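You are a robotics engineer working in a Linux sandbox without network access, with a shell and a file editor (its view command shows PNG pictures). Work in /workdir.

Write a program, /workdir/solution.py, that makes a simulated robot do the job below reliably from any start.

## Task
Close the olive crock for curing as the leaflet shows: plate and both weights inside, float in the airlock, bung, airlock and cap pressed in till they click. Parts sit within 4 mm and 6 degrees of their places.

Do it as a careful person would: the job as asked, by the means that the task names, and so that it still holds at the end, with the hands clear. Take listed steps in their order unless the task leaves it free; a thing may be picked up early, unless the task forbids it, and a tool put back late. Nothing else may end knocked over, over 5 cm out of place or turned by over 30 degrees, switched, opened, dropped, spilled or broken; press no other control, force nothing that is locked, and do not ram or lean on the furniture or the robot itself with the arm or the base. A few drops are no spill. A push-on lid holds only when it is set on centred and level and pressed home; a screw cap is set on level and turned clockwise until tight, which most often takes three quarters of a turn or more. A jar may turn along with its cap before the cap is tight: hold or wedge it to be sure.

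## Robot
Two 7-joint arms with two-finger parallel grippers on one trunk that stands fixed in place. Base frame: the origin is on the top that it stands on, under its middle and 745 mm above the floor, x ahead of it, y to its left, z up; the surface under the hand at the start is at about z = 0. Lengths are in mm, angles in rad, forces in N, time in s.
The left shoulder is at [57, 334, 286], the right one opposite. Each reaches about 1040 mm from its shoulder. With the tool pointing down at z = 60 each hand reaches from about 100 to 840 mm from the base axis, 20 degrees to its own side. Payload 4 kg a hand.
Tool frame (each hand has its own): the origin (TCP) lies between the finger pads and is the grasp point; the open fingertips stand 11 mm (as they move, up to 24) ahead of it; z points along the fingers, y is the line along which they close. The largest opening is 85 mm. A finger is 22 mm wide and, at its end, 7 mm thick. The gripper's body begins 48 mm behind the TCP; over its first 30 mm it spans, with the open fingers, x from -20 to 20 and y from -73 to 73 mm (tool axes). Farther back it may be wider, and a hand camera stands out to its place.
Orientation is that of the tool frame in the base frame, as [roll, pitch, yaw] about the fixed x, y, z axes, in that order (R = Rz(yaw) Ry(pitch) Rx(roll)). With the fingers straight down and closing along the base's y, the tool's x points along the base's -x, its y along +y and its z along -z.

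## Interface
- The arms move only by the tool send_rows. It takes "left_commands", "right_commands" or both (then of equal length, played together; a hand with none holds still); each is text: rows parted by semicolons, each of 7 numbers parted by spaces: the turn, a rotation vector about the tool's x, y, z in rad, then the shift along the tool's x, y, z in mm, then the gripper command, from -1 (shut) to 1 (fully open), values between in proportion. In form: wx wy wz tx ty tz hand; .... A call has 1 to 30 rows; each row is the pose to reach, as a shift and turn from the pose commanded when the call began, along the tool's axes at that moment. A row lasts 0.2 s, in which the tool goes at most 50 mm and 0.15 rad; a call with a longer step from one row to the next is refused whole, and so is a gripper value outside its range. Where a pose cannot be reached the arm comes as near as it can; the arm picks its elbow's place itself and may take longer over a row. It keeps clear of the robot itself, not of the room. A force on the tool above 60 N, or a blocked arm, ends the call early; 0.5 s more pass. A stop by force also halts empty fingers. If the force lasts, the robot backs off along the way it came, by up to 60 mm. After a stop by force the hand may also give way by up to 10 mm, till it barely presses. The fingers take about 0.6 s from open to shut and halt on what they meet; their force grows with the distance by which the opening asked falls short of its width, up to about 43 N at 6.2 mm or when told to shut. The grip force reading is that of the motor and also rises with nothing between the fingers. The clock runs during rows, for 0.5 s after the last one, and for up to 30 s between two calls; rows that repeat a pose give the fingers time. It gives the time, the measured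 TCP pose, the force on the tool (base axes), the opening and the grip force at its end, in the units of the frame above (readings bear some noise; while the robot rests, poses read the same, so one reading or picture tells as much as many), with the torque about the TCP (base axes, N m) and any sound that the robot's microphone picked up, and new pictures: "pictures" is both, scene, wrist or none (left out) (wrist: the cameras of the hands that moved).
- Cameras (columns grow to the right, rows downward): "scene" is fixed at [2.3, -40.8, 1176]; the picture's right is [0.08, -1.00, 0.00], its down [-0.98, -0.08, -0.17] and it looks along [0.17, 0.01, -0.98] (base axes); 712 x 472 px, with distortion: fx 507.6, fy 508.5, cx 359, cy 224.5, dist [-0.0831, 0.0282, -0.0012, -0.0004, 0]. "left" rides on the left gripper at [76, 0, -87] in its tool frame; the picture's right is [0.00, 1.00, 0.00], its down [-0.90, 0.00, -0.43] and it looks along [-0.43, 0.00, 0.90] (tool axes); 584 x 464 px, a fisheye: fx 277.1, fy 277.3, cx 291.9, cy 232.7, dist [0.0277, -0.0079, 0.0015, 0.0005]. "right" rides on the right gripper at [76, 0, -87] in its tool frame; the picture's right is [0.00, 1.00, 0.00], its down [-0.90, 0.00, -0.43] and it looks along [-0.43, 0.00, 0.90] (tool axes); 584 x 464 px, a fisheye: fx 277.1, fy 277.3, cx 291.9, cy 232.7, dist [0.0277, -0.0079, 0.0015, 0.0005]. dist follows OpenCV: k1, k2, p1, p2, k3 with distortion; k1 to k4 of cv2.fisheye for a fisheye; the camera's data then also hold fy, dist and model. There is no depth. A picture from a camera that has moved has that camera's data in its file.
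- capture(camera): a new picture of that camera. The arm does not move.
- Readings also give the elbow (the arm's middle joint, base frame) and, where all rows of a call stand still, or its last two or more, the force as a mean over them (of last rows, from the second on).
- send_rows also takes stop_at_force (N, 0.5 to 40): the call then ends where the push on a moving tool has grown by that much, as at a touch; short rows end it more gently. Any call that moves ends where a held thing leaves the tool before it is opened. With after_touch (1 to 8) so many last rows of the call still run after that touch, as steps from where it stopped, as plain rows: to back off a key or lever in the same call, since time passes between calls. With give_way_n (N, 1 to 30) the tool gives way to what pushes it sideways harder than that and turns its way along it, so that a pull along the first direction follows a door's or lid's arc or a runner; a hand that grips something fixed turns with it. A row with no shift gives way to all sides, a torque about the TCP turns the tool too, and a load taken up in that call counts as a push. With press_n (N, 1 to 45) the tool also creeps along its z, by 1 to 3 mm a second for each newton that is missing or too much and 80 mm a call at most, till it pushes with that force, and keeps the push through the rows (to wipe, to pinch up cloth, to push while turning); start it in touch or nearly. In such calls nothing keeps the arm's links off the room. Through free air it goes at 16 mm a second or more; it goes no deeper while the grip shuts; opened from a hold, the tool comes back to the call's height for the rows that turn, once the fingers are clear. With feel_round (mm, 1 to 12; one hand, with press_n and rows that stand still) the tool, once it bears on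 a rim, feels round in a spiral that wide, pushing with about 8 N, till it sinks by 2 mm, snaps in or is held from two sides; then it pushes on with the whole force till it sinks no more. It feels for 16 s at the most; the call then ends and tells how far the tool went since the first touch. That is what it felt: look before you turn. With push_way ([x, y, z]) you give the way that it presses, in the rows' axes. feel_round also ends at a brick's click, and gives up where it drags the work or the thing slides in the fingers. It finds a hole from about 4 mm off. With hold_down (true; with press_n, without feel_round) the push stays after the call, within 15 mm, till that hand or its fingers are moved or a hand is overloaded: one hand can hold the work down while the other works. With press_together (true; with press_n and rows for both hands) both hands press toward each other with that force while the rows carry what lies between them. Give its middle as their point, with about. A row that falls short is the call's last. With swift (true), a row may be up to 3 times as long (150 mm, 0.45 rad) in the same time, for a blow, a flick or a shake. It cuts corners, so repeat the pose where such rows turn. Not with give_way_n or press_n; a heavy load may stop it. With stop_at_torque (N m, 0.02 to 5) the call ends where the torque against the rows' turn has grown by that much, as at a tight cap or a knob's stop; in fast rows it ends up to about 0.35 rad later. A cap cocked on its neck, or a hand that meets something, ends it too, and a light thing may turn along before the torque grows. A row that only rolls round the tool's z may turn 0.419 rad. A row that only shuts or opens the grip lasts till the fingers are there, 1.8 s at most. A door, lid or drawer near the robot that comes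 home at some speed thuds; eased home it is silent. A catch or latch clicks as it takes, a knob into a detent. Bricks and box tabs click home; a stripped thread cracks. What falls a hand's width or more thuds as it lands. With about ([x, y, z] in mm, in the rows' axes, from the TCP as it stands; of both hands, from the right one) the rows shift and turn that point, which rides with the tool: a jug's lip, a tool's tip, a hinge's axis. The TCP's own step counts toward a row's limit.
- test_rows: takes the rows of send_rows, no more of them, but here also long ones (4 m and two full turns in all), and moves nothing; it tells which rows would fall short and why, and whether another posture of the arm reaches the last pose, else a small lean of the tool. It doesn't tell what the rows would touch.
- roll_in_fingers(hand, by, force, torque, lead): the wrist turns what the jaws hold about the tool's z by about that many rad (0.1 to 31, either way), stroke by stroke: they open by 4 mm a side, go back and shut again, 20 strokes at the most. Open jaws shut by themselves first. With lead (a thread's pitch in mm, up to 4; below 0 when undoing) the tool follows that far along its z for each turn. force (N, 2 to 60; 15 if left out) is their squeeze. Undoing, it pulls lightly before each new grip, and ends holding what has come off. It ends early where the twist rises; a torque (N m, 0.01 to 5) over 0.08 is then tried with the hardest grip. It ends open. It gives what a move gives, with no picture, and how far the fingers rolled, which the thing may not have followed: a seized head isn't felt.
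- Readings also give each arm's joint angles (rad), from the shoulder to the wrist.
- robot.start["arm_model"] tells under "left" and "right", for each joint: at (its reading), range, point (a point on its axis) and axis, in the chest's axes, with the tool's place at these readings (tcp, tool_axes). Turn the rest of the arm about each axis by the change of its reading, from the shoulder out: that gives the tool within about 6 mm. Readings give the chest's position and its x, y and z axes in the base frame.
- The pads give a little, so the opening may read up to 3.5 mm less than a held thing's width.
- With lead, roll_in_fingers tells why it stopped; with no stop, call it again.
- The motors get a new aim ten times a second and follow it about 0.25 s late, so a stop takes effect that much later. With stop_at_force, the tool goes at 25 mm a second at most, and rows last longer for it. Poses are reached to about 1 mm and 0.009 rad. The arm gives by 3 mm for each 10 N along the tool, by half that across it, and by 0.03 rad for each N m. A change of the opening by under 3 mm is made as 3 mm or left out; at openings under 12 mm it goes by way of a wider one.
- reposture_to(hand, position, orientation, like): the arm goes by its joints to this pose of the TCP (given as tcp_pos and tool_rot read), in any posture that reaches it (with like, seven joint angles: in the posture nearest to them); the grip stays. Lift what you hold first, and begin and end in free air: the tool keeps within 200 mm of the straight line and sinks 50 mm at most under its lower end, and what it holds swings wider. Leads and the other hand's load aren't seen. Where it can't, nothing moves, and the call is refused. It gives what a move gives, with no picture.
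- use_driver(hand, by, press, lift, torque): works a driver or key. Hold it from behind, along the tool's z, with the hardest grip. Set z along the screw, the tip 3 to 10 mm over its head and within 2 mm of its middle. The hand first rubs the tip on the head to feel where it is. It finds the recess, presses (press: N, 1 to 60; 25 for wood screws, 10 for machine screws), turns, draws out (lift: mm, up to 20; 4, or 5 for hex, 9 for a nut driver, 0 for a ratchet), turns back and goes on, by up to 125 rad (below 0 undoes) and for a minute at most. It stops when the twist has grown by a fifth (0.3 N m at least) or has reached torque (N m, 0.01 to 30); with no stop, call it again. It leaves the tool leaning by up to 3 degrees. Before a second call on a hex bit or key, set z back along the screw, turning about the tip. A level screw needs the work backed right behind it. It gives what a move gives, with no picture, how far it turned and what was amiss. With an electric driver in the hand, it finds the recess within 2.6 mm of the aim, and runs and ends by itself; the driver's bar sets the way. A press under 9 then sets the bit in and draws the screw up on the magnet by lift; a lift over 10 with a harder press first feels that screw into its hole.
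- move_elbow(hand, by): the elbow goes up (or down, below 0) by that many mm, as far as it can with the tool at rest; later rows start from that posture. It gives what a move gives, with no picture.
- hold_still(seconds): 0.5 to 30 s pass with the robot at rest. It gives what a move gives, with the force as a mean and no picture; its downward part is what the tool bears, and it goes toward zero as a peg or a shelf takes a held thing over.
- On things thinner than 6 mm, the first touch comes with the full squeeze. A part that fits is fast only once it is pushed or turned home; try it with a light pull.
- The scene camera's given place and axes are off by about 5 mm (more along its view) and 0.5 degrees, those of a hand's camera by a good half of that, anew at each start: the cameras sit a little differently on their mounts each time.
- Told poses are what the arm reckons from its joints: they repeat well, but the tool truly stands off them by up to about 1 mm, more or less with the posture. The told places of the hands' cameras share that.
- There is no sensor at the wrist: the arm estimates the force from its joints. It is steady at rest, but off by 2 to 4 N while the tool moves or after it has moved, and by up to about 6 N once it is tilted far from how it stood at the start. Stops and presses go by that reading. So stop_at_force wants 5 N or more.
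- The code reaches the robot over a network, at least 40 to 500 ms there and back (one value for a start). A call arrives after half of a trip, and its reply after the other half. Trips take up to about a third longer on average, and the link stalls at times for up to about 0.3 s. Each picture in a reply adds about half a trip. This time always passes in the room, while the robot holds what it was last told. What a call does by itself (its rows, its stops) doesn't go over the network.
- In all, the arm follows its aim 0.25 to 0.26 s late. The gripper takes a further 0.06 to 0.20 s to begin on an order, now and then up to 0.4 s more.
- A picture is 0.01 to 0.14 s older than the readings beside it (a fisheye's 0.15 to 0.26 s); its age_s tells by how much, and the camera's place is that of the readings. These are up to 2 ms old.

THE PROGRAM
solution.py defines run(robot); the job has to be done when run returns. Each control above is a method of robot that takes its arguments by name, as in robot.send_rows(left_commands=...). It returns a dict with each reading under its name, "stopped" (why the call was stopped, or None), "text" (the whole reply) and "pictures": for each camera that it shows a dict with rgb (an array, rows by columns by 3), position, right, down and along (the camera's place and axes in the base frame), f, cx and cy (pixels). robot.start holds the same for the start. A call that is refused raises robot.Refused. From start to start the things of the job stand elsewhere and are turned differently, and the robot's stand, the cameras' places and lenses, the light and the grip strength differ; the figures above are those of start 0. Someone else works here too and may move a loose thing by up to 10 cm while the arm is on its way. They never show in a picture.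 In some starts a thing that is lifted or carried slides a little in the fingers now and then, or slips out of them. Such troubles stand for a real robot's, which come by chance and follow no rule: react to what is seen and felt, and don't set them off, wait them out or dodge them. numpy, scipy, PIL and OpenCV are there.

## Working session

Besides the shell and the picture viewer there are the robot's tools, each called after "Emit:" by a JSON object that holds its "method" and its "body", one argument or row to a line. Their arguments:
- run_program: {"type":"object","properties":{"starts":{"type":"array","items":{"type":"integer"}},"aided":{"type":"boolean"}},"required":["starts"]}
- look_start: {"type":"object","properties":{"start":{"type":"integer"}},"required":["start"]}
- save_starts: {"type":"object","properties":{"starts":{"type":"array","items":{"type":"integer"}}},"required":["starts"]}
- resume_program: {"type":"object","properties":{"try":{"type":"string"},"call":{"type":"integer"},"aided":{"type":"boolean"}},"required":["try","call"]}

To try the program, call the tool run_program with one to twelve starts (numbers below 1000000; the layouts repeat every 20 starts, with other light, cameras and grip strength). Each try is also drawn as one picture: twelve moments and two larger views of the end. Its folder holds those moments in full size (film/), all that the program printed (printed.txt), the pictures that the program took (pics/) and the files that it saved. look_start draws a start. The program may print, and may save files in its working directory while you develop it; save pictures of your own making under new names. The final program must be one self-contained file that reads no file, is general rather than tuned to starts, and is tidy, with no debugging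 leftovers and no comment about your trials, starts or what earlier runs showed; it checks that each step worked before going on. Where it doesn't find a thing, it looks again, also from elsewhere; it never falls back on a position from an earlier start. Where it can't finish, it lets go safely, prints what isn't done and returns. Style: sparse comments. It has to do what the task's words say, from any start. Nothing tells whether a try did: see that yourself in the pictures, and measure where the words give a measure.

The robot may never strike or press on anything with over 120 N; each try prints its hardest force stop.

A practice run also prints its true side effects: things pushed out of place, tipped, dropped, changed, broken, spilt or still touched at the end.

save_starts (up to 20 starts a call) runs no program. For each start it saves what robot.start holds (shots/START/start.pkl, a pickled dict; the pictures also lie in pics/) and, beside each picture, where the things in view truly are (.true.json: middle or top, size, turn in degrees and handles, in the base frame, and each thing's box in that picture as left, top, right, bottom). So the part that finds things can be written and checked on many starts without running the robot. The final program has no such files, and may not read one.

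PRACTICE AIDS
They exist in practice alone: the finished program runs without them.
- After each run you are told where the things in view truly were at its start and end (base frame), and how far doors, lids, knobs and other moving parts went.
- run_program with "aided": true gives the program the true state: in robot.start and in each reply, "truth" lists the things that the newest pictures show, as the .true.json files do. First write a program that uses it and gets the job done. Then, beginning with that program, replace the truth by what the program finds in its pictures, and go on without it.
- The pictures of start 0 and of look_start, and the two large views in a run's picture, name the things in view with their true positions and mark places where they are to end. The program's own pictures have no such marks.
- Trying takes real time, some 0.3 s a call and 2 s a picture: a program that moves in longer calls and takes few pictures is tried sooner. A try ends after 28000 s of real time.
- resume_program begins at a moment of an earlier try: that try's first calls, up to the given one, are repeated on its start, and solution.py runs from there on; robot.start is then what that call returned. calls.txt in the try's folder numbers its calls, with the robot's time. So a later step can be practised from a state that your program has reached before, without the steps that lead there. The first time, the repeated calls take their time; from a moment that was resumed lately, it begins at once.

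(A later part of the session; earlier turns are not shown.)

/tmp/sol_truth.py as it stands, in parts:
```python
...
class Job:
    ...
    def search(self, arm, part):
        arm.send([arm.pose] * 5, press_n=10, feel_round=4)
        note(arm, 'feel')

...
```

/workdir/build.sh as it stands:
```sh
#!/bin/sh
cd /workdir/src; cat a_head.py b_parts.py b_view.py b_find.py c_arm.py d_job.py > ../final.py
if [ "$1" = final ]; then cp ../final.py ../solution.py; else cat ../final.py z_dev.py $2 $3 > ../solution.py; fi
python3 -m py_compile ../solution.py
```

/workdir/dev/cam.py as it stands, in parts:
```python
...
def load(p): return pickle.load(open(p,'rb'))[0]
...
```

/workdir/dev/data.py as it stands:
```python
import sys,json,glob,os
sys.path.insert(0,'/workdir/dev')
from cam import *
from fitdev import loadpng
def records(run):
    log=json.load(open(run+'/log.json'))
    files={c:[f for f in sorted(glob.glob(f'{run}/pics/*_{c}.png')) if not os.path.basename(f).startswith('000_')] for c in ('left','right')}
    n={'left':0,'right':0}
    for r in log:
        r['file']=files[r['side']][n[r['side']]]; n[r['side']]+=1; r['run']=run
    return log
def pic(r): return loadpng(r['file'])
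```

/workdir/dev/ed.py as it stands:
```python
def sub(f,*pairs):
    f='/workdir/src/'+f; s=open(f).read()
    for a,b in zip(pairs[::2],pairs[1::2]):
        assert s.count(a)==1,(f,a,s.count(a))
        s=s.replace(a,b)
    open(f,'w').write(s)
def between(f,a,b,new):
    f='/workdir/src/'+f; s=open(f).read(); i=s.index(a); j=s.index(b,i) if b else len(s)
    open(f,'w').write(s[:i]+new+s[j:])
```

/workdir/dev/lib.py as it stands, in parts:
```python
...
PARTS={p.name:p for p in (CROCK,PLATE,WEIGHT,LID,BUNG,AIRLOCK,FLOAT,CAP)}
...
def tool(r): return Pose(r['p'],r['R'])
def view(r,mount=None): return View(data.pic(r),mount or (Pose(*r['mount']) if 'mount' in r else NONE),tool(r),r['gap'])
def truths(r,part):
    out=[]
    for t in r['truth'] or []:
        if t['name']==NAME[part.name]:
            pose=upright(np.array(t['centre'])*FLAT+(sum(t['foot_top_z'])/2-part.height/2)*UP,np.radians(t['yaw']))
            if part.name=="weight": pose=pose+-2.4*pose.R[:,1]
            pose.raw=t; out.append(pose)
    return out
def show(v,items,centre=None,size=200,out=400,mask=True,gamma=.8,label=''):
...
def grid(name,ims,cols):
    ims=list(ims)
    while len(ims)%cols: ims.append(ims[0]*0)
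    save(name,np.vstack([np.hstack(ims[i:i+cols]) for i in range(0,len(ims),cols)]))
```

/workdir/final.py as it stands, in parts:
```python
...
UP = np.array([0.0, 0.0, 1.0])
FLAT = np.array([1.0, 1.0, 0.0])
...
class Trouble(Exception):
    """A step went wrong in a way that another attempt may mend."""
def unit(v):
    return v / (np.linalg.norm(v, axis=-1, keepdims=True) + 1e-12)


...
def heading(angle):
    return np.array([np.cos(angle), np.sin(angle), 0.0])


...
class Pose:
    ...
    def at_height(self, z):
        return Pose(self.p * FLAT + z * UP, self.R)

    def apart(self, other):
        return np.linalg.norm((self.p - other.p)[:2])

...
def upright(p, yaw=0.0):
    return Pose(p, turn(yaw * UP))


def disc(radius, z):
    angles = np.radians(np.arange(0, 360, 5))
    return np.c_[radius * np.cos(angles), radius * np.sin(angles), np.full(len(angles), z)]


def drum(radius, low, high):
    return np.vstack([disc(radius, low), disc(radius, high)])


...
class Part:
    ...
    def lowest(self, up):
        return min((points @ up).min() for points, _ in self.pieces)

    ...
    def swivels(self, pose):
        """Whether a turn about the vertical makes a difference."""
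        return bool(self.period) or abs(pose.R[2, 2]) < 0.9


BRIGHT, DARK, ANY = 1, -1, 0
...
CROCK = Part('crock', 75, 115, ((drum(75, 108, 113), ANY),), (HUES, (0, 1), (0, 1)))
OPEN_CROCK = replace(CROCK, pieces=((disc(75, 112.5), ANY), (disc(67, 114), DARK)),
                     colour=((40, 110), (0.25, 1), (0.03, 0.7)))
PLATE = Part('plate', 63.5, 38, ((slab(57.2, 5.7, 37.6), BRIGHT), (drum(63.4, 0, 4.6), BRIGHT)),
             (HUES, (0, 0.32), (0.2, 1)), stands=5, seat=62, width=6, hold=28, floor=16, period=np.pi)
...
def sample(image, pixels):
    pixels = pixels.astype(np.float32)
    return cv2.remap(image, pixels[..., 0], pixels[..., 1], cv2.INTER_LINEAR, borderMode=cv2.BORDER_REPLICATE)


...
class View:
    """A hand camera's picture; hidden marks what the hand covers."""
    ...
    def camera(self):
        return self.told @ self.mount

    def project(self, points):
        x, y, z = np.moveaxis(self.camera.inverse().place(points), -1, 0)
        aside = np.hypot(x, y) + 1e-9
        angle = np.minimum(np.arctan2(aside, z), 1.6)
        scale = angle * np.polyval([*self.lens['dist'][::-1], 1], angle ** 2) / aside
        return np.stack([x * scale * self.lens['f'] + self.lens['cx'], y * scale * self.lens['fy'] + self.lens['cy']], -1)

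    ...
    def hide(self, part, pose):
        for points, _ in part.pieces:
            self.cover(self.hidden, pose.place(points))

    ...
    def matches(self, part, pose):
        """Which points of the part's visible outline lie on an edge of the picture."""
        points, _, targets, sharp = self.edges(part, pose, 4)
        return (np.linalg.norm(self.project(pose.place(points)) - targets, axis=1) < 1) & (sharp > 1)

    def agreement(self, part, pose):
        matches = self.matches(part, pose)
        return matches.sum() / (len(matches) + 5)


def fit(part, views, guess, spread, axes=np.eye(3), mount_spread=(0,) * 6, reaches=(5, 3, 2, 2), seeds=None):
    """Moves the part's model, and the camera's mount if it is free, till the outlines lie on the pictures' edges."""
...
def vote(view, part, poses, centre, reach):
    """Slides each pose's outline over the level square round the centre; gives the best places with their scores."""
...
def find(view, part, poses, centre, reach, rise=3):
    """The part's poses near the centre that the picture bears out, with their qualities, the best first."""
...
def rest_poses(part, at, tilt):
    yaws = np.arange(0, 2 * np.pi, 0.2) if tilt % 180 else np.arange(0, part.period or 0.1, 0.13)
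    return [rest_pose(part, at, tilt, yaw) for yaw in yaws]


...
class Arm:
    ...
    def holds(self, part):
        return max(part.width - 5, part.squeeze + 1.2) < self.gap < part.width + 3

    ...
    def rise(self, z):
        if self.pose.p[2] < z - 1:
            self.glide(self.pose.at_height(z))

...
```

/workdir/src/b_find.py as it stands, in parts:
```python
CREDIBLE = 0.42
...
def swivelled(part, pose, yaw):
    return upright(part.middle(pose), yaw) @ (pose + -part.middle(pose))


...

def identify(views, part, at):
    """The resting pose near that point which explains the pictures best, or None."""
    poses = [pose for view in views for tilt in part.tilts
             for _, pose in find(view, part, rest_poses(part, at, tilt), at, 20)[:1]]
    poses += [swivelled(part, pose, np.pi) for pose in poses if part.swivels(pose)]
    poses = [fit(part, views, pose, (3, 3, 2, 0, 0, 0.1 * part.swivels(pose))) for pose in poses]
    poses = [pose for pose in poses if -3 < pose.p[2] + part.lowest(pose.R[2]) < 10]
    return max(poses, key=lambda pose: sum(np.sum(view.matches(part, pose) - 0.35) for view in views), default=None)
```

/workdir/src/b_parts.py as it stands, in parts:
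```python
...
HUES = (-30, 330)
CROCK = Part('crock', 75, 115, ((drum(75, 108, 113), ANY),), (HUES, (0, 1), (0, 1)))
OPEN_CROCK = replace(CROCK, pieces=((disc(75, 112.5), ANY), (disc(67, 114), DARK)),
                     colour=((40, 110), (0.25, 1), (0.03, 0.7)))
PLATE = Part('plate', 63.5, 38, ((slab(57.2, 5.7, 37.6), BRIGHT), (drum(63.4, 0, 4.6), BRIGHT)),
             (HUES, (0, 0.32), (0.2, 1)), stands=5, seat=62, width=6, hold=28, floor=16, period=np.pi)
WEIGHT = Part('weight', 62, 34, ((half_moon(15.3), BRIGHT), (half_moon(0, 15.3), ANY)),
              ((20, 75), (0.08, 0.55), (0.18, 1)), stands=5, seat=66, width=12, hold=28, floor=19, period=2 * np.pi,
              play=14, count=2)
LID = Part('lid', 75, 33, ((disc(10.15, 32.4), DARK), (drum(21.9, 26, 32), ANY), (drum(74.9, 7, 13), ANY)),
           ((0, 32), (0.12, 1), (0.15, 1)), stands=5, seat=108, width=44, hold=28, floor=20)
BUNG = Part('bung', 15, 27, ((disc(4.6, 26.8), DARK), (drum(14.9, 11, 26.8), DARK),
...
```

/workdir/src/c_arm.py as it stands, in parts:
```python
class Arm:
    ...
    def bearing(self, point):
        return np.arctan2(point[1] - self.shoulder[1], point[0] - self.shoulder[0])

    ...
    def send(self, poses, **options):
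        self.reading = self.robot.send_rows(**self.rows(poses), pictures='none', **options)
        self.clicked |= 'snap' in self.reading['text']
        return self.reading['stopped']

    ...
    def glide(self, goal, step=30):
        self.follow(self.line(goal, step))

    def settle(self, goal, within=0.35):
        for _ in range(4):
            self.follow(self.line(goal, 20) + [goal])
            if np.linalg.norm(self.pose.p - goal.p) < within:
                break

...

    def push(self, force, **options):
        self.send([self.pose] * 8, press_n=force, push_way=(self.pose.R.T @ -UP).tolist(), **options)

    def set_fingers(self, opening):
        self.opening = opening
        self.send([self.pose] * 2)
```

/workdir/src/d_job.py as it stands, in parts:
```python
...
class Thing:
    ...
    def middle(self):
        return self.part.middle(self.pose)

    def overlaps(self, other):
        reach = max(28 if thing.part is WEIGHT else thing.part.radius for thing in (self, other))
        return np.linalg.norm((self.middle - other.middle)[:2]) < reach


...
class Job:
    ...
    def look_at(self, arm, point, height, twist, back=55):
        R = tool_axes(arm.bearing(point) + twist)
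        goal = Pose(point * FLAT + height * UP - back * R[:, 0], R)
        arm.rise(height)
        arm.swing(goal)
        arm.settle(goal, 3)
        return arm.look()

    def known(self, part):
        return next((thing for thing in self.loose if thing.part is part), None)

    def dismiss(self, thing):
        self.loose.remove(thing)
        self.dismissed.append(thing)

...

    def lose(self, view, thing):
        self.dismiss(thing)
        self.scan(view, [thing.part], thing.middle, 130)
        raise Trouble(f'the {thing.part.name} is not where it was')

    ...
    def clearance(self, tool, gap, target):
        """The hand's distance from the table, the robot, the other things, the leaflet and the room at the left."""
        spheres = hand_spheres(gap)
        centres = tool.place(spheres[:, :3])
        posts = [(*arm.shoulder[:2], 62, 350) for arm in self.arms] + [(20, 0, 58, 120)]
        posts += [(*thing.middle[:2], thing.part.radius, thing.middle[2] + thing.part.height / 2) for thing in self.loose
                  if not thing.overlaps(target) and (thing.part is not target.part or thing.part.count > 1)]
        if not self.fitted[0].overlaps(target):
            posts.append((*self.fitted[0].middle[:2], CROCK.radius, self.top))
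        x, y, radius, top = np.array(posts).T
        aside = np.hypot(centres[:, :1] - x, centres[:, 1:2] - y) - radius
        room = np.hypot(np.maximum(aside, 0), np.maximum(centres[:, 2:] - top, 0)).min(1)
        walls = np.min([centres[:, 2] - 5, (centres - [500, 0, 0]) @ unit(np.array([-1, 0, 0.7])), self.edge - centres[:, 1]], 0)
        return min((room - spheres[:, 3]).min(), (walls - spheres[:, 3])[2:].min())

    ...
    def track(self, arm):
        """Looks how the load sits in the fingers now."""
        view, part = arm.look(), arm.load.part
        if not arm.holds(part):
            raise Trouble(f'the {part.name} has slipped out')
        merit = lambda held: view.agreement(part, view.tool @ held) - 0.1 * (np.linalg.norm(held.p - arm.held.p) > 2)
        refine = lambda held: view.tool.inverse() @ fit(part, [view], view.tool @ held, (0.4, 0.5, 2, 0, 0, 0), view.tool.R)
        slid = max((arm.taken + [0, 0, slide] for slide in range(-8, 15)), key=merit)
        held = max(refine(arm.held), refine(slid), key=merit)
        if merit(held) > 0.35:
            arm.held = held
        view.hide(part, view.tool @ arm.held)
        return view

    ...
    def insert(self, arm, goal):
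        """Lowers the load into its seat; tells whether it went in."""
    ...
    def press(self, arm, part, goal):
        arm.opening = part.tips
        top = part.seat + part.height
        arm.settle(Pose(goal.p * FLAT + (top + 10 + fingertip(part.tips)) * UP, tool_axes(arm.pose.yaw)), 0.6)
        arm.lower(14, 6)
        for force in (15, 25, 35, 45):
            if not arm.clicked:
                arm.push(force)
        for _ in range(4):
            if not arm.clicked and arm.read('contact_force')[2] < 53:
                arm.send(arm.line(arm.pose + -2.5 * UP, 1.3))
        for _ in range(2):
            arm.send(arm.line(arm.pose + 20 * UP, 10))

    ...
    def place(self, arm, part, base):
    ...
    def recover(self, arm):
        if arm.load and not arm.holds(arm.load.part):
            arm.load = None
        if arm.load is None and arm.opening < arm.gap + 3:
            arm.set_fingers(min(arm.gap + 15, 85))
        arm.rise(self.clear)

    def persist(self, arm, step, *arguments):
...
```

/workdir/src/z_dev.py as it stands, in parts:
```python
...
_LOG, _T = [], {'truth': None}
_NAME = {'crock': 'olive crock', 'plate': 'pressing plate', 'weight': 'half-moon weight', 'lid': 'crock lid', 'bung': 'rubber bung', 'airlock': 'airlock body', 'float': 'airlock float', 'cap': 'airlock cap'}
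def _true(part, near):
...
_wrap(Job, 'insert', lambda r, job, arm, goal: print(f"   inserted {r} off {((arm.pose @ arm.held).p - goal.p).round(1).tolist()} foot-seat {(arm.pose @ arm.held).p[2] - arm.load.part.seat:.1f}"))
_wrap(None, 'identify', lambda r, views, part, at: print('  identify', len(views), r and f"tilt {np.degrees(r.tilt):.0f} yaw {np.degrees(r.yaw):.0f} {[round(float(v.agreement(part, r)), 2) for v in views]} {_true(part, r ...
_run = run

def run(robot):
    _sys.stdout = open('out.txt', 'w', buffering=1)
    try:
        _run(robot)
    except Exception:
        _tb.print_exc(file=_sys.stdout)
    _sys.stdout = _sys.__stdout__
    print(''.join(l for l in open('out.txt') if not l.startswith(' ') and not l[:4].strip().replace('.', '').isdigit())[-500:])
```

View /workdir/runs/023_start58/film.png

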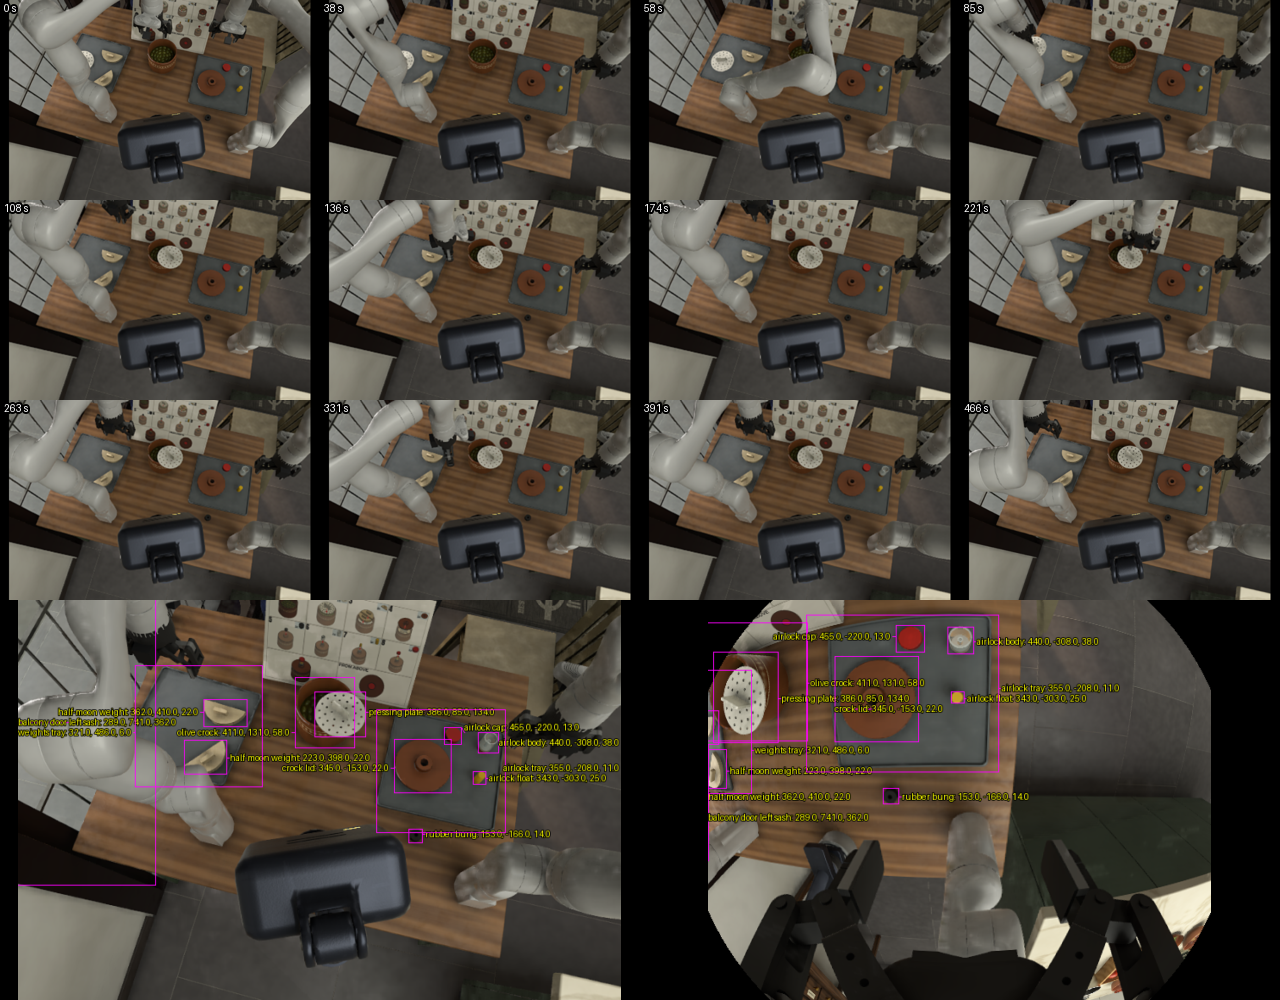

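```bash
cd /workdir; for f in runs/0{09,10,11,12,13,14,15,16,17,18,19,20,21,22,23}_*/out.txt; do [ -f $f ] && grep -H "held thing left" $f | grep "gap=0.0\|gap=[0-9]*\.[0-9]* \[" | grep -v "gap=2[34]" | sed 's/F=.*gap/gap/; s/\[.stopped in//; s/(.*//; s/runs.//; s/.out.txt//' ; done | cut -c1-100; ls runs | wc -l; python3 - <<'E'
import re,glob
for f in sorted(glob.glob('/workdir/runs/0[12]*/out.txt')):
    h=None;part=None
    for l in open(f):
        m=re.search(r'PLAN (\w+)',l)
        if m: part=m[1]
        m=re.match(r'\s+held \[(.*?)\]',l)
        if m: h=float(m[1].split(',')[2]); n=0
        m=re.match(r'\s+track #\d+ \[(.*?)\]',l)
        if m and h is not None:
            z=float(m[1].split(',')[2]); n+=1
            if abs(z-h)>2.5: print(f[14:25],part,'track',n,round(z-h,1),end='; ')
            h=z
E
```

```text
010_start1:  60.1 end left p=[302.9, 568.9, 186.3] gap=0.0 elb=[125.0, 401.0, 696.0]   row 4 
010_start3: 146.6 end left p=[286.3, 385.8, 188.4] gap=0.0 elb=[69.0, 340.0, 706.0]  ['heard: thud',
014_start6:   244.4 right  p=[344.2, -302.4, 186.5] gap=0.0  row 4 
022_start58:    82.9 left  p=[306.2, 559.6, 183.9] gap=0.0  row 4 
022_start59:   139.6 left  p=[384.1, 406.6, 77.9] gap=0.0  row 4 
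022_start59:   161.3 left  p=[271.5, 403.9, 79.5] gap=0.0  row 4 
022_start63:    81.7 left  p=[323.4, 530.1, 74.4] gap=0.0  row 4 
023_start58:    91.8 left  p=[406.0, 123.1, 185.6] gap=0.0  row 5 
023_start62:   186.9 left  p=[388.3, 193.9, 79.1] gap=0.0  row 4 
023_start63:   229.1 right  p=[344.4, -153.2, 166.5] gap=0.0  row 4 
57
015_start22 weight track 3 -12.9; 015_start22 weight track 5 22.9; 015_start24 plate track 3 4.7; 015_start24 weight track 1 3.4; 015_start24 bung track 5 -3.1; 016_start46 weight track 3 4.3; 016_start46 weight track 1 7.1; 021_start55 lid track 1 4.6; 021_start55 cap track 3 2.9; 022_start59 weight track 1 6.4; 022_start60 plate track 1 8.3; 022_start60 weight track 3 6.0; 022_start63 plate track 1 5.9; 023_start58 plate track 1 13.2; 023_start59 plate track 3 6.8; 023_start59 plate track 5 5.8; 023_start59 cap track 1 -2.8; 023_start60 weight track 1 3.8; 023_start61 plate track 1 4.8; 023_start61 weight track 2 4.9; 023_start61 cap track 1 -4.1; 023_start62 plate track 1 5.2; 023_start62 lid track 1 3.7; 023_start62 bung track 1 2.9; 023_start62 airlock track 1 -7.5; 023_start63 lid track 1 6.9; 
```

```bash
cd /workdir/dev; cat > t1.py <<'E'
from lib import *
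rs=data.records('/workdir/runs/023_start59')
ims=[]
for i in (6,10,11,12,13,15):
    r=rs[i]; v=view(r)
    if r['held']: v.hide(PLATE,v.tool@Pose(*r['held']))
    pose=upright([394,156,0])
    p=fit(CROCK,[v],pose,(1,1,0,0,0,0))
    print(i,r['tag'],v.agreement(CROCK,p),p.p-pose.p,[(round(float(s),2),q.p.round()) for s,q in vote(v,CROCK,[pose],CROCK.middle(pose),25)])
    ims.append(show(v,[(CROCK,p)],size=400,label=str(i)))
grid('t1',ims,3)
E
python3 t1.py; grep -h "crock t0 r2[05]" ../runs/023*/out.txt | cut -c1-100
```

```text
6 follow_crock<persist  0.5602094240837696 [-0.02015974 -0.19182465  0.        ] [(0.62, array([394., 156.,   0.]))]
10 track<aim plate 0.33707865168539325 [-0.17791535 -0.33443052  0.        ] [(0.42, array([394., 157.,   0.]))]
11 follow_crock<aim plate 0.603448275862069 [ 0.13903228 -0.2590777   0.        ] [(0.76, array([398., 150.,   0.]))]
12 track<aim plate 0.4943820224719101 [-0.13068591 -0.33545839  0.        ] [(0.44, array([393., 155.,   0.]))]
13 follow_crock<aim plate 0.625 [ 0.14672497 -0.31392333  0.        ] [(0.67, array([398., 150.,   0.]))]
15 follow_crock<aim plate 0.5813953488372093 [ 0.06235112 -0.18611548  0.        ] [(0.54, array([392., 154.,   0.]))]
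   find #6 crock t0 r25: 0.64 [411.8, 130.0, 0.0] err=[0.8, -1.0, 0.0]
   find #10 crock t0 r20: 0.54 [410.7, 130.5, 0.0] err=[-0.3, -0.5, 0.0]
   find #6 crock t0 r25: 0.60 [394.0, 155.8, 0.0] err=[-0.0, -0.2, 0.0]
   find #11 crock t0 r25: 0.63 [397.5, 150.6, 0.0] err=[3.5, -5.4, 0.0]
   find #12 crock t0 r20: 0.46 [393.8, 155.6, 0.0] err=[-0.2, -0.4, 0.0]
   find #13 crock t0 r25: 0.51 [398.4, 135.9, 0.0] err=[4.4, -20.1, 0.0]
   find #14 crock t0 r20: 0.51 [393.8, 155.6, 0.0] err=[-0.2, -0.4, 0.0]
   find #15 crock t0 r25: 0.53 [392.4, 154.4, 0.0] err=[-1.6, -1.6, 0.0]
   find #16 crock t0 r20: 0.42 [393.8, 155.8, 0.0] err=[-0.2, -0.2, 0.0]
   find #36 crock t0 r25: 0.71 [394.0, 155.8, 0.0] err=[0.0, -0.2, 0.0]
   find #40 crock t0 r20: 0.61 [394.2, 154.6, 0.0] err=[0.2, -1.4, 0.0]
   find #6 crock t0 r25: 0.61 [397.0, 108.8, 0.0] err=[-0.0, -0.2, 0.0]
   find #10 crock t0 r20: 0.57 [396.9, 108.9, 0.0] err=[-0.1, -0.1, 0.0]
   find #29 crock t0 r25: 0.70 [395.8, 107.7, 0.0] err=[-1.2, -1.3, 0.0]
   find #33 crock t0 r20: 0.59 [396.4, 107.7, 0.0] err=[-0.6, -1.3, 0.0]
   find #6 crock t0 r25: 0.57 [375.9, 148.8, 0.0] err=[0.9, -0.2, 0.0]
   find #10 crock t0 r20: 0.54 [375.3, 148.4, 0.0] err=[0.3, -0.6, 0.0]
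   find #30 crock t0 r25: 0.68 [374.7, 148.6, 0.0] err=[-0.3, -0.4, 0.0]
   find #34 crock t0 r20: 0.56 [374.4, 147.4, 0.0] err=[-0.6, -1.6, 0.0]
   find #6 crock t0 r25: 0.71 [383.8, -27.0, 0.0] err=[-0.2, -0.0, 0.0]
   find #10 crock t0 r20: 0.58 [384.3, -26.1, 0.0] err=[0.3, 0.9, 0.0]
   find #33 crock t0 r25: 0.67 [386.5, -27.4, 0.0] err=[2.5, -0.4, 0.0]
   find #37 crock t0 r20: 0.64 [386.2, -27.1, 0.0] err=[2.2, -0.1, 0.0]
   find #6 crock t0 r25: 0.65 [408.6, 93.2, 0.0] err=[-0.4, -0.8, 0.0]
   find #10 crock t0 r20: 0.51 [409.3, 93.2, 0.0] err=[0.3, -0.8, 0.0]
   find #29 crock t0 r25: 0.67 [408.2, 92.4, 0.0] err=[-0.8, -1.6, 0.0]
   find #37 crock t0 r20: 0.62 [408.1, 92.5, 0.0] err=[-0.9, -1.5, 0.0]
```

View /workdir/view/t1.png

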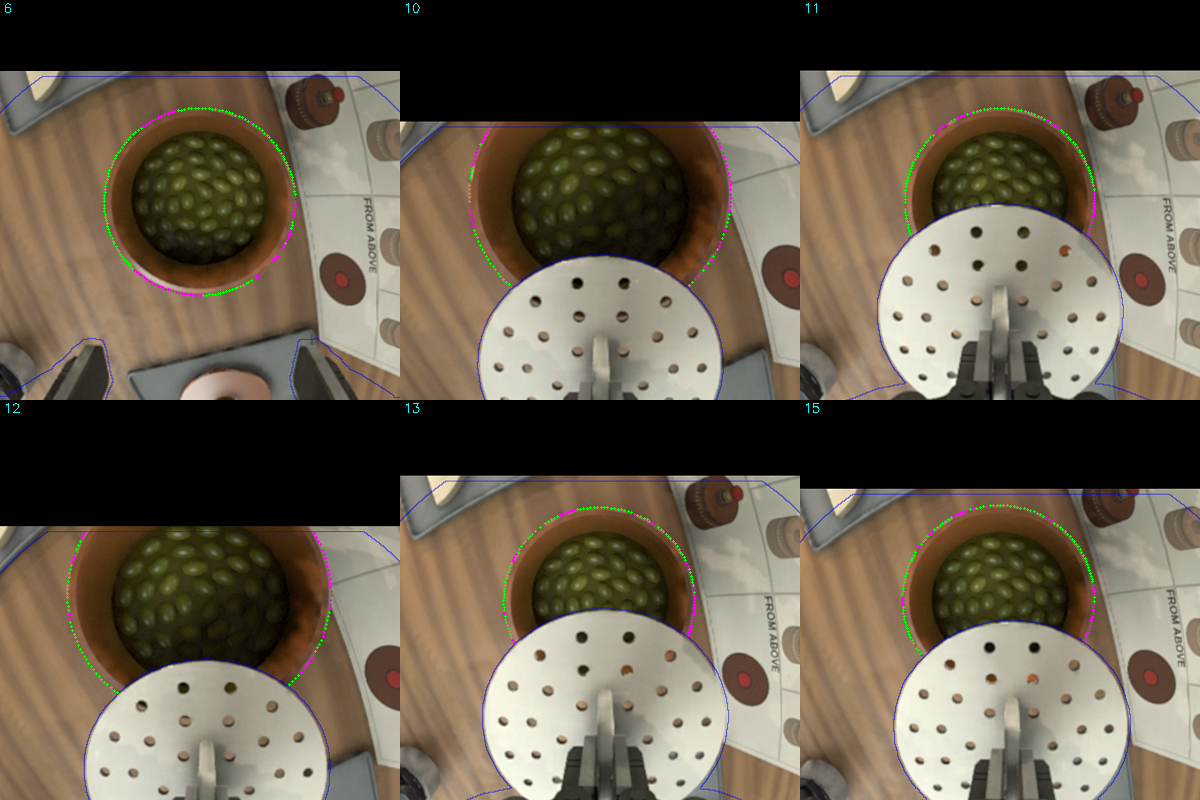

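```bash
cd /workdir/dev; cat > crocktest.py <<'E'
from lib import *
import pickle
rng=np.random.default_rng(0)
def recs():
    for run in sorted(glob.glob('/workdir/runs/01[4-9]*/log.json')+glob.glob('/workdir/runs/02*/log.json')):
        run=os.path.dirname(run)
        if '022_' in run: continue
        rs=data.records(run); prev=''
        for i,r in enumerate(rs):
            t=r['tag']; ts=truths(r,CROCK)
            first=t.startswith('track<aim') and t.split()[-1] in('plate','lid') and not prev.startswith('track')
            prev=t
            if not ts or not (first or t.startswith('follow_crock<persist') or t in('follow_crock<aim plate','follow_crock<aim lid')): continue
            pl=truths(r,PLATE); filled=bool(pl) and 50<pl[0].p[2]<70 and pl[0].apart(ts[0])<10
            yield run[14:],i,r,ts[0].at_height(0),filled
def prep(r):
    v=view(r)
    if r.get('held'): v.hide(PARTS[r['tag'].split()[-1]],v.tool@Pose(*r['held']))
    return v
if __name__=='__main__':
    R=[(n,i,r['tag'],prep(r),t,f) for n,i,r,t,f in recs()]
    print(len(R)); pickle.dump([(n,i,tag,v.lens,(v.mount.p,v.mount.R),(v.tool.p,v.tool.R),v.hidden,t.p,f) for n,i,tag,v,t,f in R],open('/tmp/crock.pkl','wb'))
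    # radial profile of edge strength at rim height and at olive height
    for z in (114,62):
      for filled in (False,True):
        rad=np.arange(58,80,.5); acc=[]
        for n,i,tag,v,t,f in R:
            if f!=filled or not tag.startswith('follow'): continue
            p=fit(CROCK,[v],t,(1,1,0,0,0,0))
            pts=np.stack([p.place(disc(a,z)) for a in rad]); px=v.project(pts); lab=sample(v.lab,px); ok=(sample(v.hidden,px)==0).all(0)
            d=(lab[2:]-lab[:-2])[:,ok]
            acc.append(np.r_[np.median(np.linalg.norm(d,axis=2),1),np.median(d[...,0],1)])
        a=np.median(acc,0); n=len(a)//2
        print(z,filled,len(acc),' '.join(f'{r:.1f}:{s:.1f}/{l:.1f}' for r,s,l in zip(rad[1:-1],a[:n],a[n:]) if r%1==0))
E
python3 crocktest.py
```

```text
72
114 False 22 59.0:1.6/0.9 60.0:1.5/0.9 61.0:1.4/0.9 62.0:1.3/0.9 63.0:1.2/0.8 64.0:1.0/0.7 65.0:1.0/0.6 66.0:1.0/0.6 67.0:1.5/1.1 68.0:3.1/2.9 69.0:4.5/4.3 70.0:2.8/2.6 71.0:1.2/0.5 72.0:2.1/-0.4 73.0:3.0/-0.8 74.0:3.2/-0.1 75.0:3.1/0.4 76.0:1.7/0.3 77.0:0.8/0.1 78.0:0.7/0.1 79.0:0.6/0.1
114 True 8 59.0:2.3/1.7 60.0:2.3/1.7 61.0:2.3/1.8 62.0:2.2/1.7 63.0:1.9/1.5 64.0:1.6/1.2 65.0:1.4/0.9 66.0:1.3/0.8 67.0:1.2/0.7 68.0:1.8/1.1 69.0:3.3/2.8 70.0:2.3/1.9 71.0:1.2/0.4 72.0:1.5/-0.3 73.0:3.2/-1.0 74.0:3.3/-0.8 75.0:3.3/0.2 76.0:2.4/0.3 77.0:1.0/0.2 78.0:0.7/0.2 79.0:0.6/0.1
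62 False 22 59.0:1.6/-1.0 60.0:1.2/-0.7 61.0:0.9/-0.5 62.0:0.6/-0.3 63.0:0.7/-0.0 64.0:1.4/0.6 65.0:2.9/1.5 66.0:3.5/2.0 67.0:2.5/1.2 68.0:1.5/0.6 69.0:1.2/0.5 70.0:1.2/0.6 71.0:1.2/0.7 72.0:1.3/0.7 73.0:1.2/0.7 74.0:1.2/0.6 75.0:1.1/0.6 76.0:1.0/0.6 77.0:1.0/0.7 78.0:1.0/0.6 79.0:1.0/0.6
62 True 8 59.0:0.7/-0.6 60.0:0.8/-0.6 61.0:0.8/-0.7 62.0:0.9/-0.8 63.0:1.1/-1.0 64.0:1.4/-1.3 65.0:2.1/-1.9 66.0:2.7/-2.0 67.0:3.5/-2.6 68.0:3.5/-3.2 69.0:1.8/-0.7 70.0:1.9/0.6 71.0:2.1/1.0 72.0:2.0/1.4 73.0:2.2/1.6 74.0:2.1/1.6 75.0:1.9/1.4 76.0:1.8/1.3 77.0:1.7/1.2 78.0:1.5/1.1 79.0:1.4/1.0
```

```bash
cd /workdir/dev; cat > crock2.py <<'E'
from lib import *
import pickle
R=[]
for n,i,tag,lens,m,t,h,p,f in pickle.load(open('/tmp/crock.pkl','rb')):
    v=View(lens,Pose(*m),Pose(*t),85); v.hidden=h; R.append((n,i,tag,v,Pose(p),f))
outer=(drum(75,108,113),ANY)
M={'A':(outer,),'B':(outer,(disc(68.9,114),DARK)),'B2':((disc(74.7,113),ANY),(disc(68.9,114),DARK)),'C':(outer,(disc(68.9,114),DARK),(disc(65.8,62),ANY)),'D':((disc(68.9,114),DARK),)}
for name,pieces in M.items():
    P=replace(CROCK,pieces=pieces); out={}
    rng=np.random.default_rng(0)
    for n,i,tag,v,t,f in R:
        k=('full ' if f else 'empty ')+('sight' if tag.startswith('track') else 'held' if 'aim' in tag else 'free')
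        r=find(v,P,[t+heading(rng.uniform(0,7))*5],t.p+heading(rng.uniform(0,7))*5,25,0)
        out.setdefault(k,[]).append((r[0][0],*(r[0][1].p-t.p)[:2]) if r else (0,99,99))
    print(name)
    for k,a in sorted(out.items()):
        a=np.array(a); e=np.hypot(a[:,1],a[:,2]); ok=e<3.5
        print('  ',k,len(a),'bad',(~ok).sum(),'q min/med',a[ok,0].min().round(2),np.median(a[ok,0]).round(2),'err mean',a[ok,1:].mean(0).round(2),'rms',np.sqrt((e[ok]**2).mean()).round(2),'max',e[ok].max().round(1))
E
python3 crock2.py
```

```text
A
   empty free 19 bad 0 q min/med 0.56 0.64 err mean [ 0.48 -0.03] rms 1.22 max 2.4
   empty held 3 bad 2 q min/med 0.53 0.53 err mean [-1.62 -1.62] rms 2.29 max 2.3
   empty sight 29 bad 0 q min/med 0.43 0.56 err mean [0.01 0.09] rms 1.36 max 2.6
   full free 8 bad 0 q min/med 0.62 0.67 err mean [ 0.34 -0.5 ] rms 1.43 max 2.5
   full sight 13 bad 0 q min/med 0.56 0.62 err mean [-0.08 -0.61] rms 1.35 max 2.2
B
   empty free 19 bad 0 q min/med 0.64 0.73 err mean [ 0.21 -0.09] rms 1.0 max 2.0
   empty held 3 bad 0 q min/med 0.68 0.72 err mean [ 0.01 -0.29] rms 0.3 max 0.4
   empty sight 29 bad 0 q min/med 0.45 0.59 err mean [-0.03 -0.04] rms 1.17 max 2.6
   full free 8 bad 0 q min/med 0.62 0.65 err mean [-0.03 -0.62] rms 1.04 max 1.8
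   full sight 13 bad 0 q min/med 0.44 0.5 err mean [-0.26 -0.85] rms 1.47 max 2.2
B2
   empty free 19 bad 0 q min/med 0.62 0.73 err mean [ 0.3  -0.04] rms 1.02 max 2.1
   empty held 3 bad 0 q min/med 0.67 0.7 err mean [ 0.02 -0.16] rms 0.17 max 0.2
   empty sight 29 bad 0 q min/med 0.48 0.59 err mean [-0.12 -0.16] rms 1.15 max 2.6
   full free 8 bad 0 q min/med 0.6 0.64 err mean [ 0.09 -0.73] rms 1.15 max 2.2
   full sight 13 bad 0 q min/med 0.46 0.51 err mean [-0.38 -0.97] rms 1.37 max 2.0
C
   empty free 19 bad 0 q min/med 0.64 0.73 err mean [ 0.21 -0.09] rms 1.0 max 2.0
   empty held 3 bad 0 q min/med 0.68 0.72 err mean [ 0.01 -0.29] rms 0.3 max 0.4
   empty sight 29 bad 0 q min/med 0.45 0.59 err mean [-0.03 -0.04] rms 1.17 max 2.6
   full free 8 bad 0 q min/med 0.62 0.65 err mean [-0.03 -0.62] rms 1.04 max 1.8
   full sight 13 bad 0 q min/med 0.44 0.5 err mean [-0.26 -0.85] rms 1.47 max 2.2
D
   empty free 19 bad 0 q min/med 0.69 0.82 err mean [ 0.24 -0.14] rms 1.01 max 2.0
   empty held 3 bad 0 q min/med 0.81 0.85 err mean [-0.04 -0.33] rms 0.34 max 0.4
   empty sight 29 bad 2 q min/med 0.43 0.66 err mean [-0.13 -0.29] rms 1.1 max 2.6
   full free 8 bad 7 q min/med 0.6 0.6 err mean [ 0.22 -0.3 ] rms 0.37 max 0.4
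   full sight 13 bad 12 q min/med 0.43 0.43 err mean [-0.17 -1.77] rms 1.78 max 1.8
```

```bash
cd /workdir/dev; sed -i "s/^M=.*/M={'B3':(outer,(disc(68.9,114),ANY)),'B4':((disc(74.7,113),ANY),(disc(68.9,114),ANY)),'B5':((disc(74.7,113),ANY),(disc(68.9,114),DARK),(disc(65.8,62),ANY))}/" crock2.py; python3 crock2.py
```

```text
B3
   empty free 19 bad 0 q min/med 0.64 0.74 err mean [ 0.22 -0.09] rms 0.99 max 2.0
   empty held 3 bad 0 q min/med 0.68 0.73 err mean [ 0.02 -0.29] rms 0.3 max 0.4
   empty sight 29 bad 0 q min/med 0.45 0.6 err mean [-0.04 -0.04] rms 1.18 max 2.6
   full free 8 bad 0 q min/med 0.62 0.66 err mean [-0.02 -0.61] rms 1.04 max 1.8
   full sight 13 bad 0 q min/med 0.47 0.51 err mean [-0.26 -0.8 ] rms 1.49 max 2.2
B4
   empty free 19 bad 0 q min/med 0.62 0.74 err mean [ 0.3  -0.04] rms 1.01 max 2.1
   empty held 3 bad 0 q min/med 0.67 0.7 err mean [ 0.03 -0.15] rms 0.17 max 0.2
   empty sight 29 bad 0 q min/med 0.47 0.61 err mean [-0.12 -0.16] rms 1.15 max 2.5
   full free 8 bad 0 q min/med 0.6 0.65 err mean [ 0.14 -0.69] rms 1.2 max 2.4
   full sight 13 bad 0 q min/med 0.46 0.51 err mean [-0.38 -0.87] rms 1.41 max 2.0
B5
   empty free 19 bad 0 q min/med 0.68 0.77 err mean [0.17 0.06] rms 1.04 max 2.0
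   empty held 3 bad 0 q min/med 0.73 0.76 err mean [ 0.04 -0.25] rms 0.26 max 0.3
   empty sight 29 bad 0 q min/med 0.47 0.6 err mean [-0.12 -0.39] rms 1.13 max 2.7
   full free 8 bad 0 q min/med 0.56 0.6 err mean [ 0.44 -0.76] rms 1.32 max 2.6
   full sight 13 bad 4 q min/med 0.42 0.44 err mean [-0.08 -1.09] rms 1.45 max 2.0
```

```bash
cd /workdir; grep -A7 "PLAN airlock" runs/023_start62/out.txt | cut -c1-120;  grep -A14 "PLAN airlock" runs/023_start62/out.txt | grep "track\|insert"| cut -c1-120; grep -A14 "PLAN cap" runs/023_start61/out.txt | grep "held\|track\|insert"| cut -c1-120; cat > dev/t2.py <<'E'
from lib import *
O2=replace(OPEN_CROCK,pieces=((drum(75,108,113),ANY),(disc(68.9,114),ANY)))
a=[]
for run in sorted(glob.glob('/workdir/runs/01[5-6]*/log.json')+glob.glob('/workdir/runs/02[13]*/log.json')):
    rs=data.records(os.path.dirname(run))
    for r in rs[:2]:
        ts=truths(r,CROCK)
        if not ts: continue
        v=view(r); c=[300,290*(1 if r['side']=='left' else -1)]
        out=[]
        for P in (OPEN_CROCK,O2):
            f=find(v,P,rest_poses(P,v.camera.p,0),c,380)
            out+=[max([q for q,p in f if p.apart(ts[0])<20]+[0]),max([q for q,p in f if p.apart(ts[0])>=20]+[0])]
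        a.append(out)
a=np.array(a).round(2); print(a[:,0],a[:,2],a[:,1].max(),a[:,3].max(),sep='\n')
E
cd dev; python3 t2.py
```

```text
 382.1 PLAN airlock at [441.0, -506.0, 8.0] tilt 0 lean 0 relay False twist 1.74 room 43
   find #48 airlock t0 r25: 0.92 [440.8, -508.4, 7.2] err=[0.8, -0.4, 0.2]
   393.1 right {'stop_at_force': 10} p=[440.0, -509.0, 102.9] F=[-0.4, -1.3, 1.0] gap=58.0 
   find #49 airlock t0 r12: 0.95 [440.8, -508.1, 7.1] err=[0.8, -0.1, 0.1]
   396.8 right {'stop_at_force': 10} p=[440.7, -508.1, 67.9] F=[0.3, -0.7, 0.5] gap=58.0 
   find #50 airlock t0 r12: 0.94 [440.8, -507.8, 7.2] err=[0.8, 0.2, 0.2]
   held [0.2, -0.0, 60.9] gap 34.8 from [440.7, -508.0, 7.3] err=[0.7, -0.0, 0.3]
   track #51 [-0.2, -0.3, 53.4] foot-seat 51.3 gap 34.8 err=[0.1, 1.0, 0.7]
   track #51 [-0.2, -0.3, 53.4] foot-seat 51.3 gap 34.8 err=[0.1, 1.0, 0.7]
   track #52 [-0.2, -0.2, 53.5] foot-seat 23.0 gap 34.8 err=[-0.1, 0.4, 0.2]
   inserted True off [-0.6, 0.7, 1.9] foot-seat 1.9
   held [0.2, 0.0, 25.1] gap 43.2 from [454.7, -220.8, 4.9] err=[-0.3, -0.8, -0.1]
   track #60 [-0.2, 0.5, 21.0] foot-seat 41.9 gap 42.9 err=[1.4, -0.0, -0.9]
   track #61 [-0.1, 0.5, 21.0] foot-seat 16.9 gap 42.9 err=[1.2, -0.3, -1.0]
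   track #62 [0.0, 0.4, 20.7] foot-seat 6.8 gap 42.9 err=[0.7, 0.1, -0.7]
   476.6 right {'press_n': 10, 'feel_round': 3} p=[376.0, 151.1, 218.1] F=[0.0, -2.6, -1.1] gap=42.9 ['the right tool we
   track #63 [0.0, 0.5, 20.7] foot-seat 0.4 gap 42.9 err=[0.4, 0.3, -0.6]
   inserted True off [0.4, 0.1, 0.4] foot-seat 0.4
[0.6  0.69 0.   0.63 0.61 0.48 0.64 0.71 0.67 0.55 0.67 0.68 0.   0.56
 0.67 0.45 0.64 0.55 0.69 0.   0.66 0.6  0.59 0.51 0.   0.63 0.   0.69
 0.   0.61 0.   0.68 0.   0.64 0.59 0.48 0.64 0.71]
[0.56 0.72 0.   0.52 0.6  0.49 0.66 0.56 0.7  0.51 0.58 0.68 0.   0.77
 0.65 0.43 0.72 0.51 0.69 0.   0.67 0.62 0.66 0.48 0.   0.65 0.   0.68
 0.   0.71 0.   0.73 0.   0.68 0.71 0.58 0.57 0.72]
0.0
0.44
```

```bash
cd /workdir; python3 - <<'E'
import sys; sys.path.insert(0,'dev')
from ed import *
sub('b_parts.py',"""((drum(75, 108, 113), ANY),), (HUES, (0, 1), (0, 1)))
OPEN_CROCK = replace(CROCK, pieces=((disc(75, 112.5), ANY), (disc(67, 114), DARK)),
                     colour=((40, 110), (0.25, 1), (0.03, 0.7)))""","""((disc(68.9, 114), ANY), (drum(75, 108, 113), ANY)), (HUES, (0, 1), (0, 1)))
OPEN_CROCK = replace(CROCK, colour=((40, 110), (0.25, 1), (0.03, 0.7)))""",
"hold=28, floor=16","hold=23, floor=10","hold=28, floor=19","hold=28, floor=17.5","hold=28, floor=20","hold=28, floor=17")
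sub('c_arm.py',"""    def push(self, force, **options):
        self.send([self.pose] * 8, press_n=force, push_way=(self.pose.R.T @ -UP).tolist(), **options)
""","""    def push(self, force, inward=0.0, **options):
        way = unit(-UP - inward * heading(self.bearing(self.pose.p)))
        self.send([self.pose] * 8, press_n=force, push_way=(self.pose.R.T @ way).tolist(), **options)
""")
sub('d_job.py',"                arm.push(force)\n","                arm.push(force, 0.2)    # the loaded arm yields outward, which would drag the lid along\n",
"range(-8, 15)","range(-12, 22)",
"""for thing in self.loose
                  if not thing.overlaps(target) and (thing.part is not target.part or thing.part.count > 1)]
        if not self.fitted[0].overlaps(target):
            posts.append((*self.fitted[0].middle[:2], CROCK.radius, self.top))
""","""
                  for thing in self.loose + [thing for thing in self.fitted if thing.part is not WEIGHT]
                  if not thing.overlaps(target) and (thing.part is not target.part or thing.part is WEIGHT)]
""","thing.part.height / 2) \n","thing.part.height / 2)\n")
E
cat > src/x_drop.py <<'E'


_dropped, _track = set(), Job.track


def _dropping(self, arm):
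    view = _track(self, arm)
    part = arm.load.part
    key = part, len(self.fitted)
    if key not in _dropped and part.name in _DROP:
        _dropped.add(key)
        rng = np.random.default_rng(int(abs(arm.robot.start['pictures']['scene']['position'][2]) * 1000) + len(_dropped))
        at = (arm.pose @ arm.held).p - self.fitted[0].pose.p
        f = rng.uniform(-0.3, 1)
        arm.settle(arm.pose + -f * at * FLAT + -rng.uniform(0, 15) * UP, 1)
        print(f"{arm.reading['clock']:6.1f} HARNESS drops {part.name} at {((1 - f) * at).round().tolist()}")
        arm.set_fingers(part.width + 12)
        arm.set_fingers(0)
        arm.glide(arm.pose + 5 * UP)
        raise Trouble('HARNESS')
    return view


Job.track = _dropping
E
cat > src/x_see.py <<'E'
_DROP = ('plate', 'weight', 'lid', 'bung', 'airlock', 'float', 'cap')
_recover = Job.recover


def _seeing(self, arm):
    part = arm.load and arm.load.part
    _recover(self, arm)
    if part and not arm.load and _dropped:
        arm.opening = 85
        for twist in (1.57, 3.14, 4.71):
            self.look_at(arm, self.fitted[0].pose.p, self.top + 100, twist)
        print('TRUE', [(t['centre'], t['tilt'], t['foot_top_z']) for t in _T['truth'] if t['name'] == _NAME[part.name]])
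        raise SystemExit


Job.recover = _seeing
E
sed -i 's/    except Exception:/    except (Exception, SystemExit):/' src/z_dev.py; ./build.sh; grep -n "def clearance" -A14 src/d_job.py
```

```text
148:    def clearance(self, tool, gap, target):
149-        """The hand's distance from the table, the robot, the other things, the leaflet and the room at the left."""
150-        spheres = hand_spheres(gap)
151-        centres = tool.place(spheres[:, :3])
152-        posts = [(*arm.shoulder[:2], 62, 350) for arm in self.arms] + [(20, 0, 58, 120)]
153-        posts += [(*thing.middle[:2], thing.part.radius, thing.middle[2] + thing.part.height / 2)
154-                  for thing in self.loose + [thing for thing in self.fitted if thing.part is not WEIGHT]
155-                  if not thing.overlaps(target) and (thing.part is not target.part or thing.part is WEIGHT)]
156-        x, y, radius, top = np.array(posts).T
157-        aside = np.hypot(centres[:, :1] - x, centres[:, 1:2] - y) - radius
158-        room = np.hypot(np.maximum(aside, 0), np.maximum(centres[:, 2:] - top, 0)).min(1)
159-        walls = np.min([centres[:, 2] - 5, (centres - [500, 0, 0]) @ unit(np.array([-1, 0, 0.7])), self.edge - centres[:, 1]], 0)
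160-        return min((room - spheres[:, 3]).min(), (walls - spheres[:, 3])[2:].min())
161-
162-    def examine(self, arm, thing):
```

```bash
cd /workdir; python3 - <<'E'
import sys; sys.path.insert(0,'dev')
from ed import *
between('b_find.py',"def identify(",None,'''def identify(views, part, at, grounds=(0,), reach=20):
    """The resting pose near that point, on one of these levels, which explains the pictures best, or None."""
    poses = [pose for view in views for ground in grounds for tilt in part.tilts
             for _, pose in find(view, part, [pose + ground * UP for pose in rest_poses(part, at, tilt)], at, reach)[:1]]
    poses += [swivelled(part, pose, np.pi) for pose in poses if part.swivels(pose)]
    rock = 0.2 * (len(part.tilts) == 1)
    poses = [fit(part, views, pose, (3, 3, 2, rock, rock, 0.1 * part.swivels(pose)), reaches=(5, 5, 3, 2, 2)) for pose in poses]
    poses = [pose for pose in poses if min(grounds) - 3 < pose.p[2] + part.lowest(pose.R[2]) < max(grounds) + 10]
    return max(poses, key=lambda pose: sum(np.sum(view.matches(part, pose) - 0.35) for view in views), default=None)
''')
sub('d_job.py',"    def lose(self, view, thing):",'''    def salvage(self, arm, part):
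        """Looks from three sides for a part that may have fallen onto the crock or into it."""
        at = self.fitted[0].pose.p
        views = [self.look_at(arm, at, self.top + 110, twist) for twist in (1.6, 3.1, 4.7)]
        for view in views:
            for thing in self.fitted:
                if thing.part is part:
                    view.hide(part, thing.pose)
        grounds = np.arange(part.seat - 5, CROCK.height, 13) if len(part.tilts) == 1 else (118,)
        pose = identify(views, part, at, grounds, 80)
        if pose and np.median([view.agreement(part, pose) for view in views]) > CREDIBLE:
            self.loose.insert(0, Thing(part, pose))

    def lose(self, view, thing):''',
"""        if arm.load and not arm.holds(arm.load.part):
            arm.load = None
        if arm.load is None and arm.opening < arm.gap + 3:
            arm.set_fingers(min(arm.gap + 15, 85))
        arm.rise(self.clear)
""","""        fallen = arm.load and not arm.holds(arm.load.part) and arm.load.part
        if fallen:
            arm.load = None
        if arm.load is None and arm.opening < arm.gap + 3:
            arm.set_fingers(min(arm.gap + 15, 85))
        arm.rise(self.clear)
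        if fallen and arm.pose.apart(self.fitted[0].pose) < 170:
            self.salvage(arm, fallen)
""")
sub('z_dev.py',"lambda r, views, part, at: print('  identify'","lambda r, views, part, at, *a: print('  identify'",
'''{_true(part, r)}"))\n_run''','''{r.p.round().tolist()} {_true(part, r)}" or [(t['centre'], t['tilt']) for t in _T['truth'] or [] if t['name'] == _NAME[part.name]]))\n_run''')
E
echo "_DROP = ('plate', 'weight', 'lid', 'bung', 'airlock', 'float', 'cap')
ATTEMPTS = 5" > src/x_d0.py; echo "_DROP = ('plate', 'weight', 'lid', 'bung', 'airlock', 'float', 'cap')
ATTEMPTS = 6
STEPS = STEPS[1:]" > src/x_d1.py; ./build.sh dev x_drop.py x_d0.py
```

```text
(no output)
```

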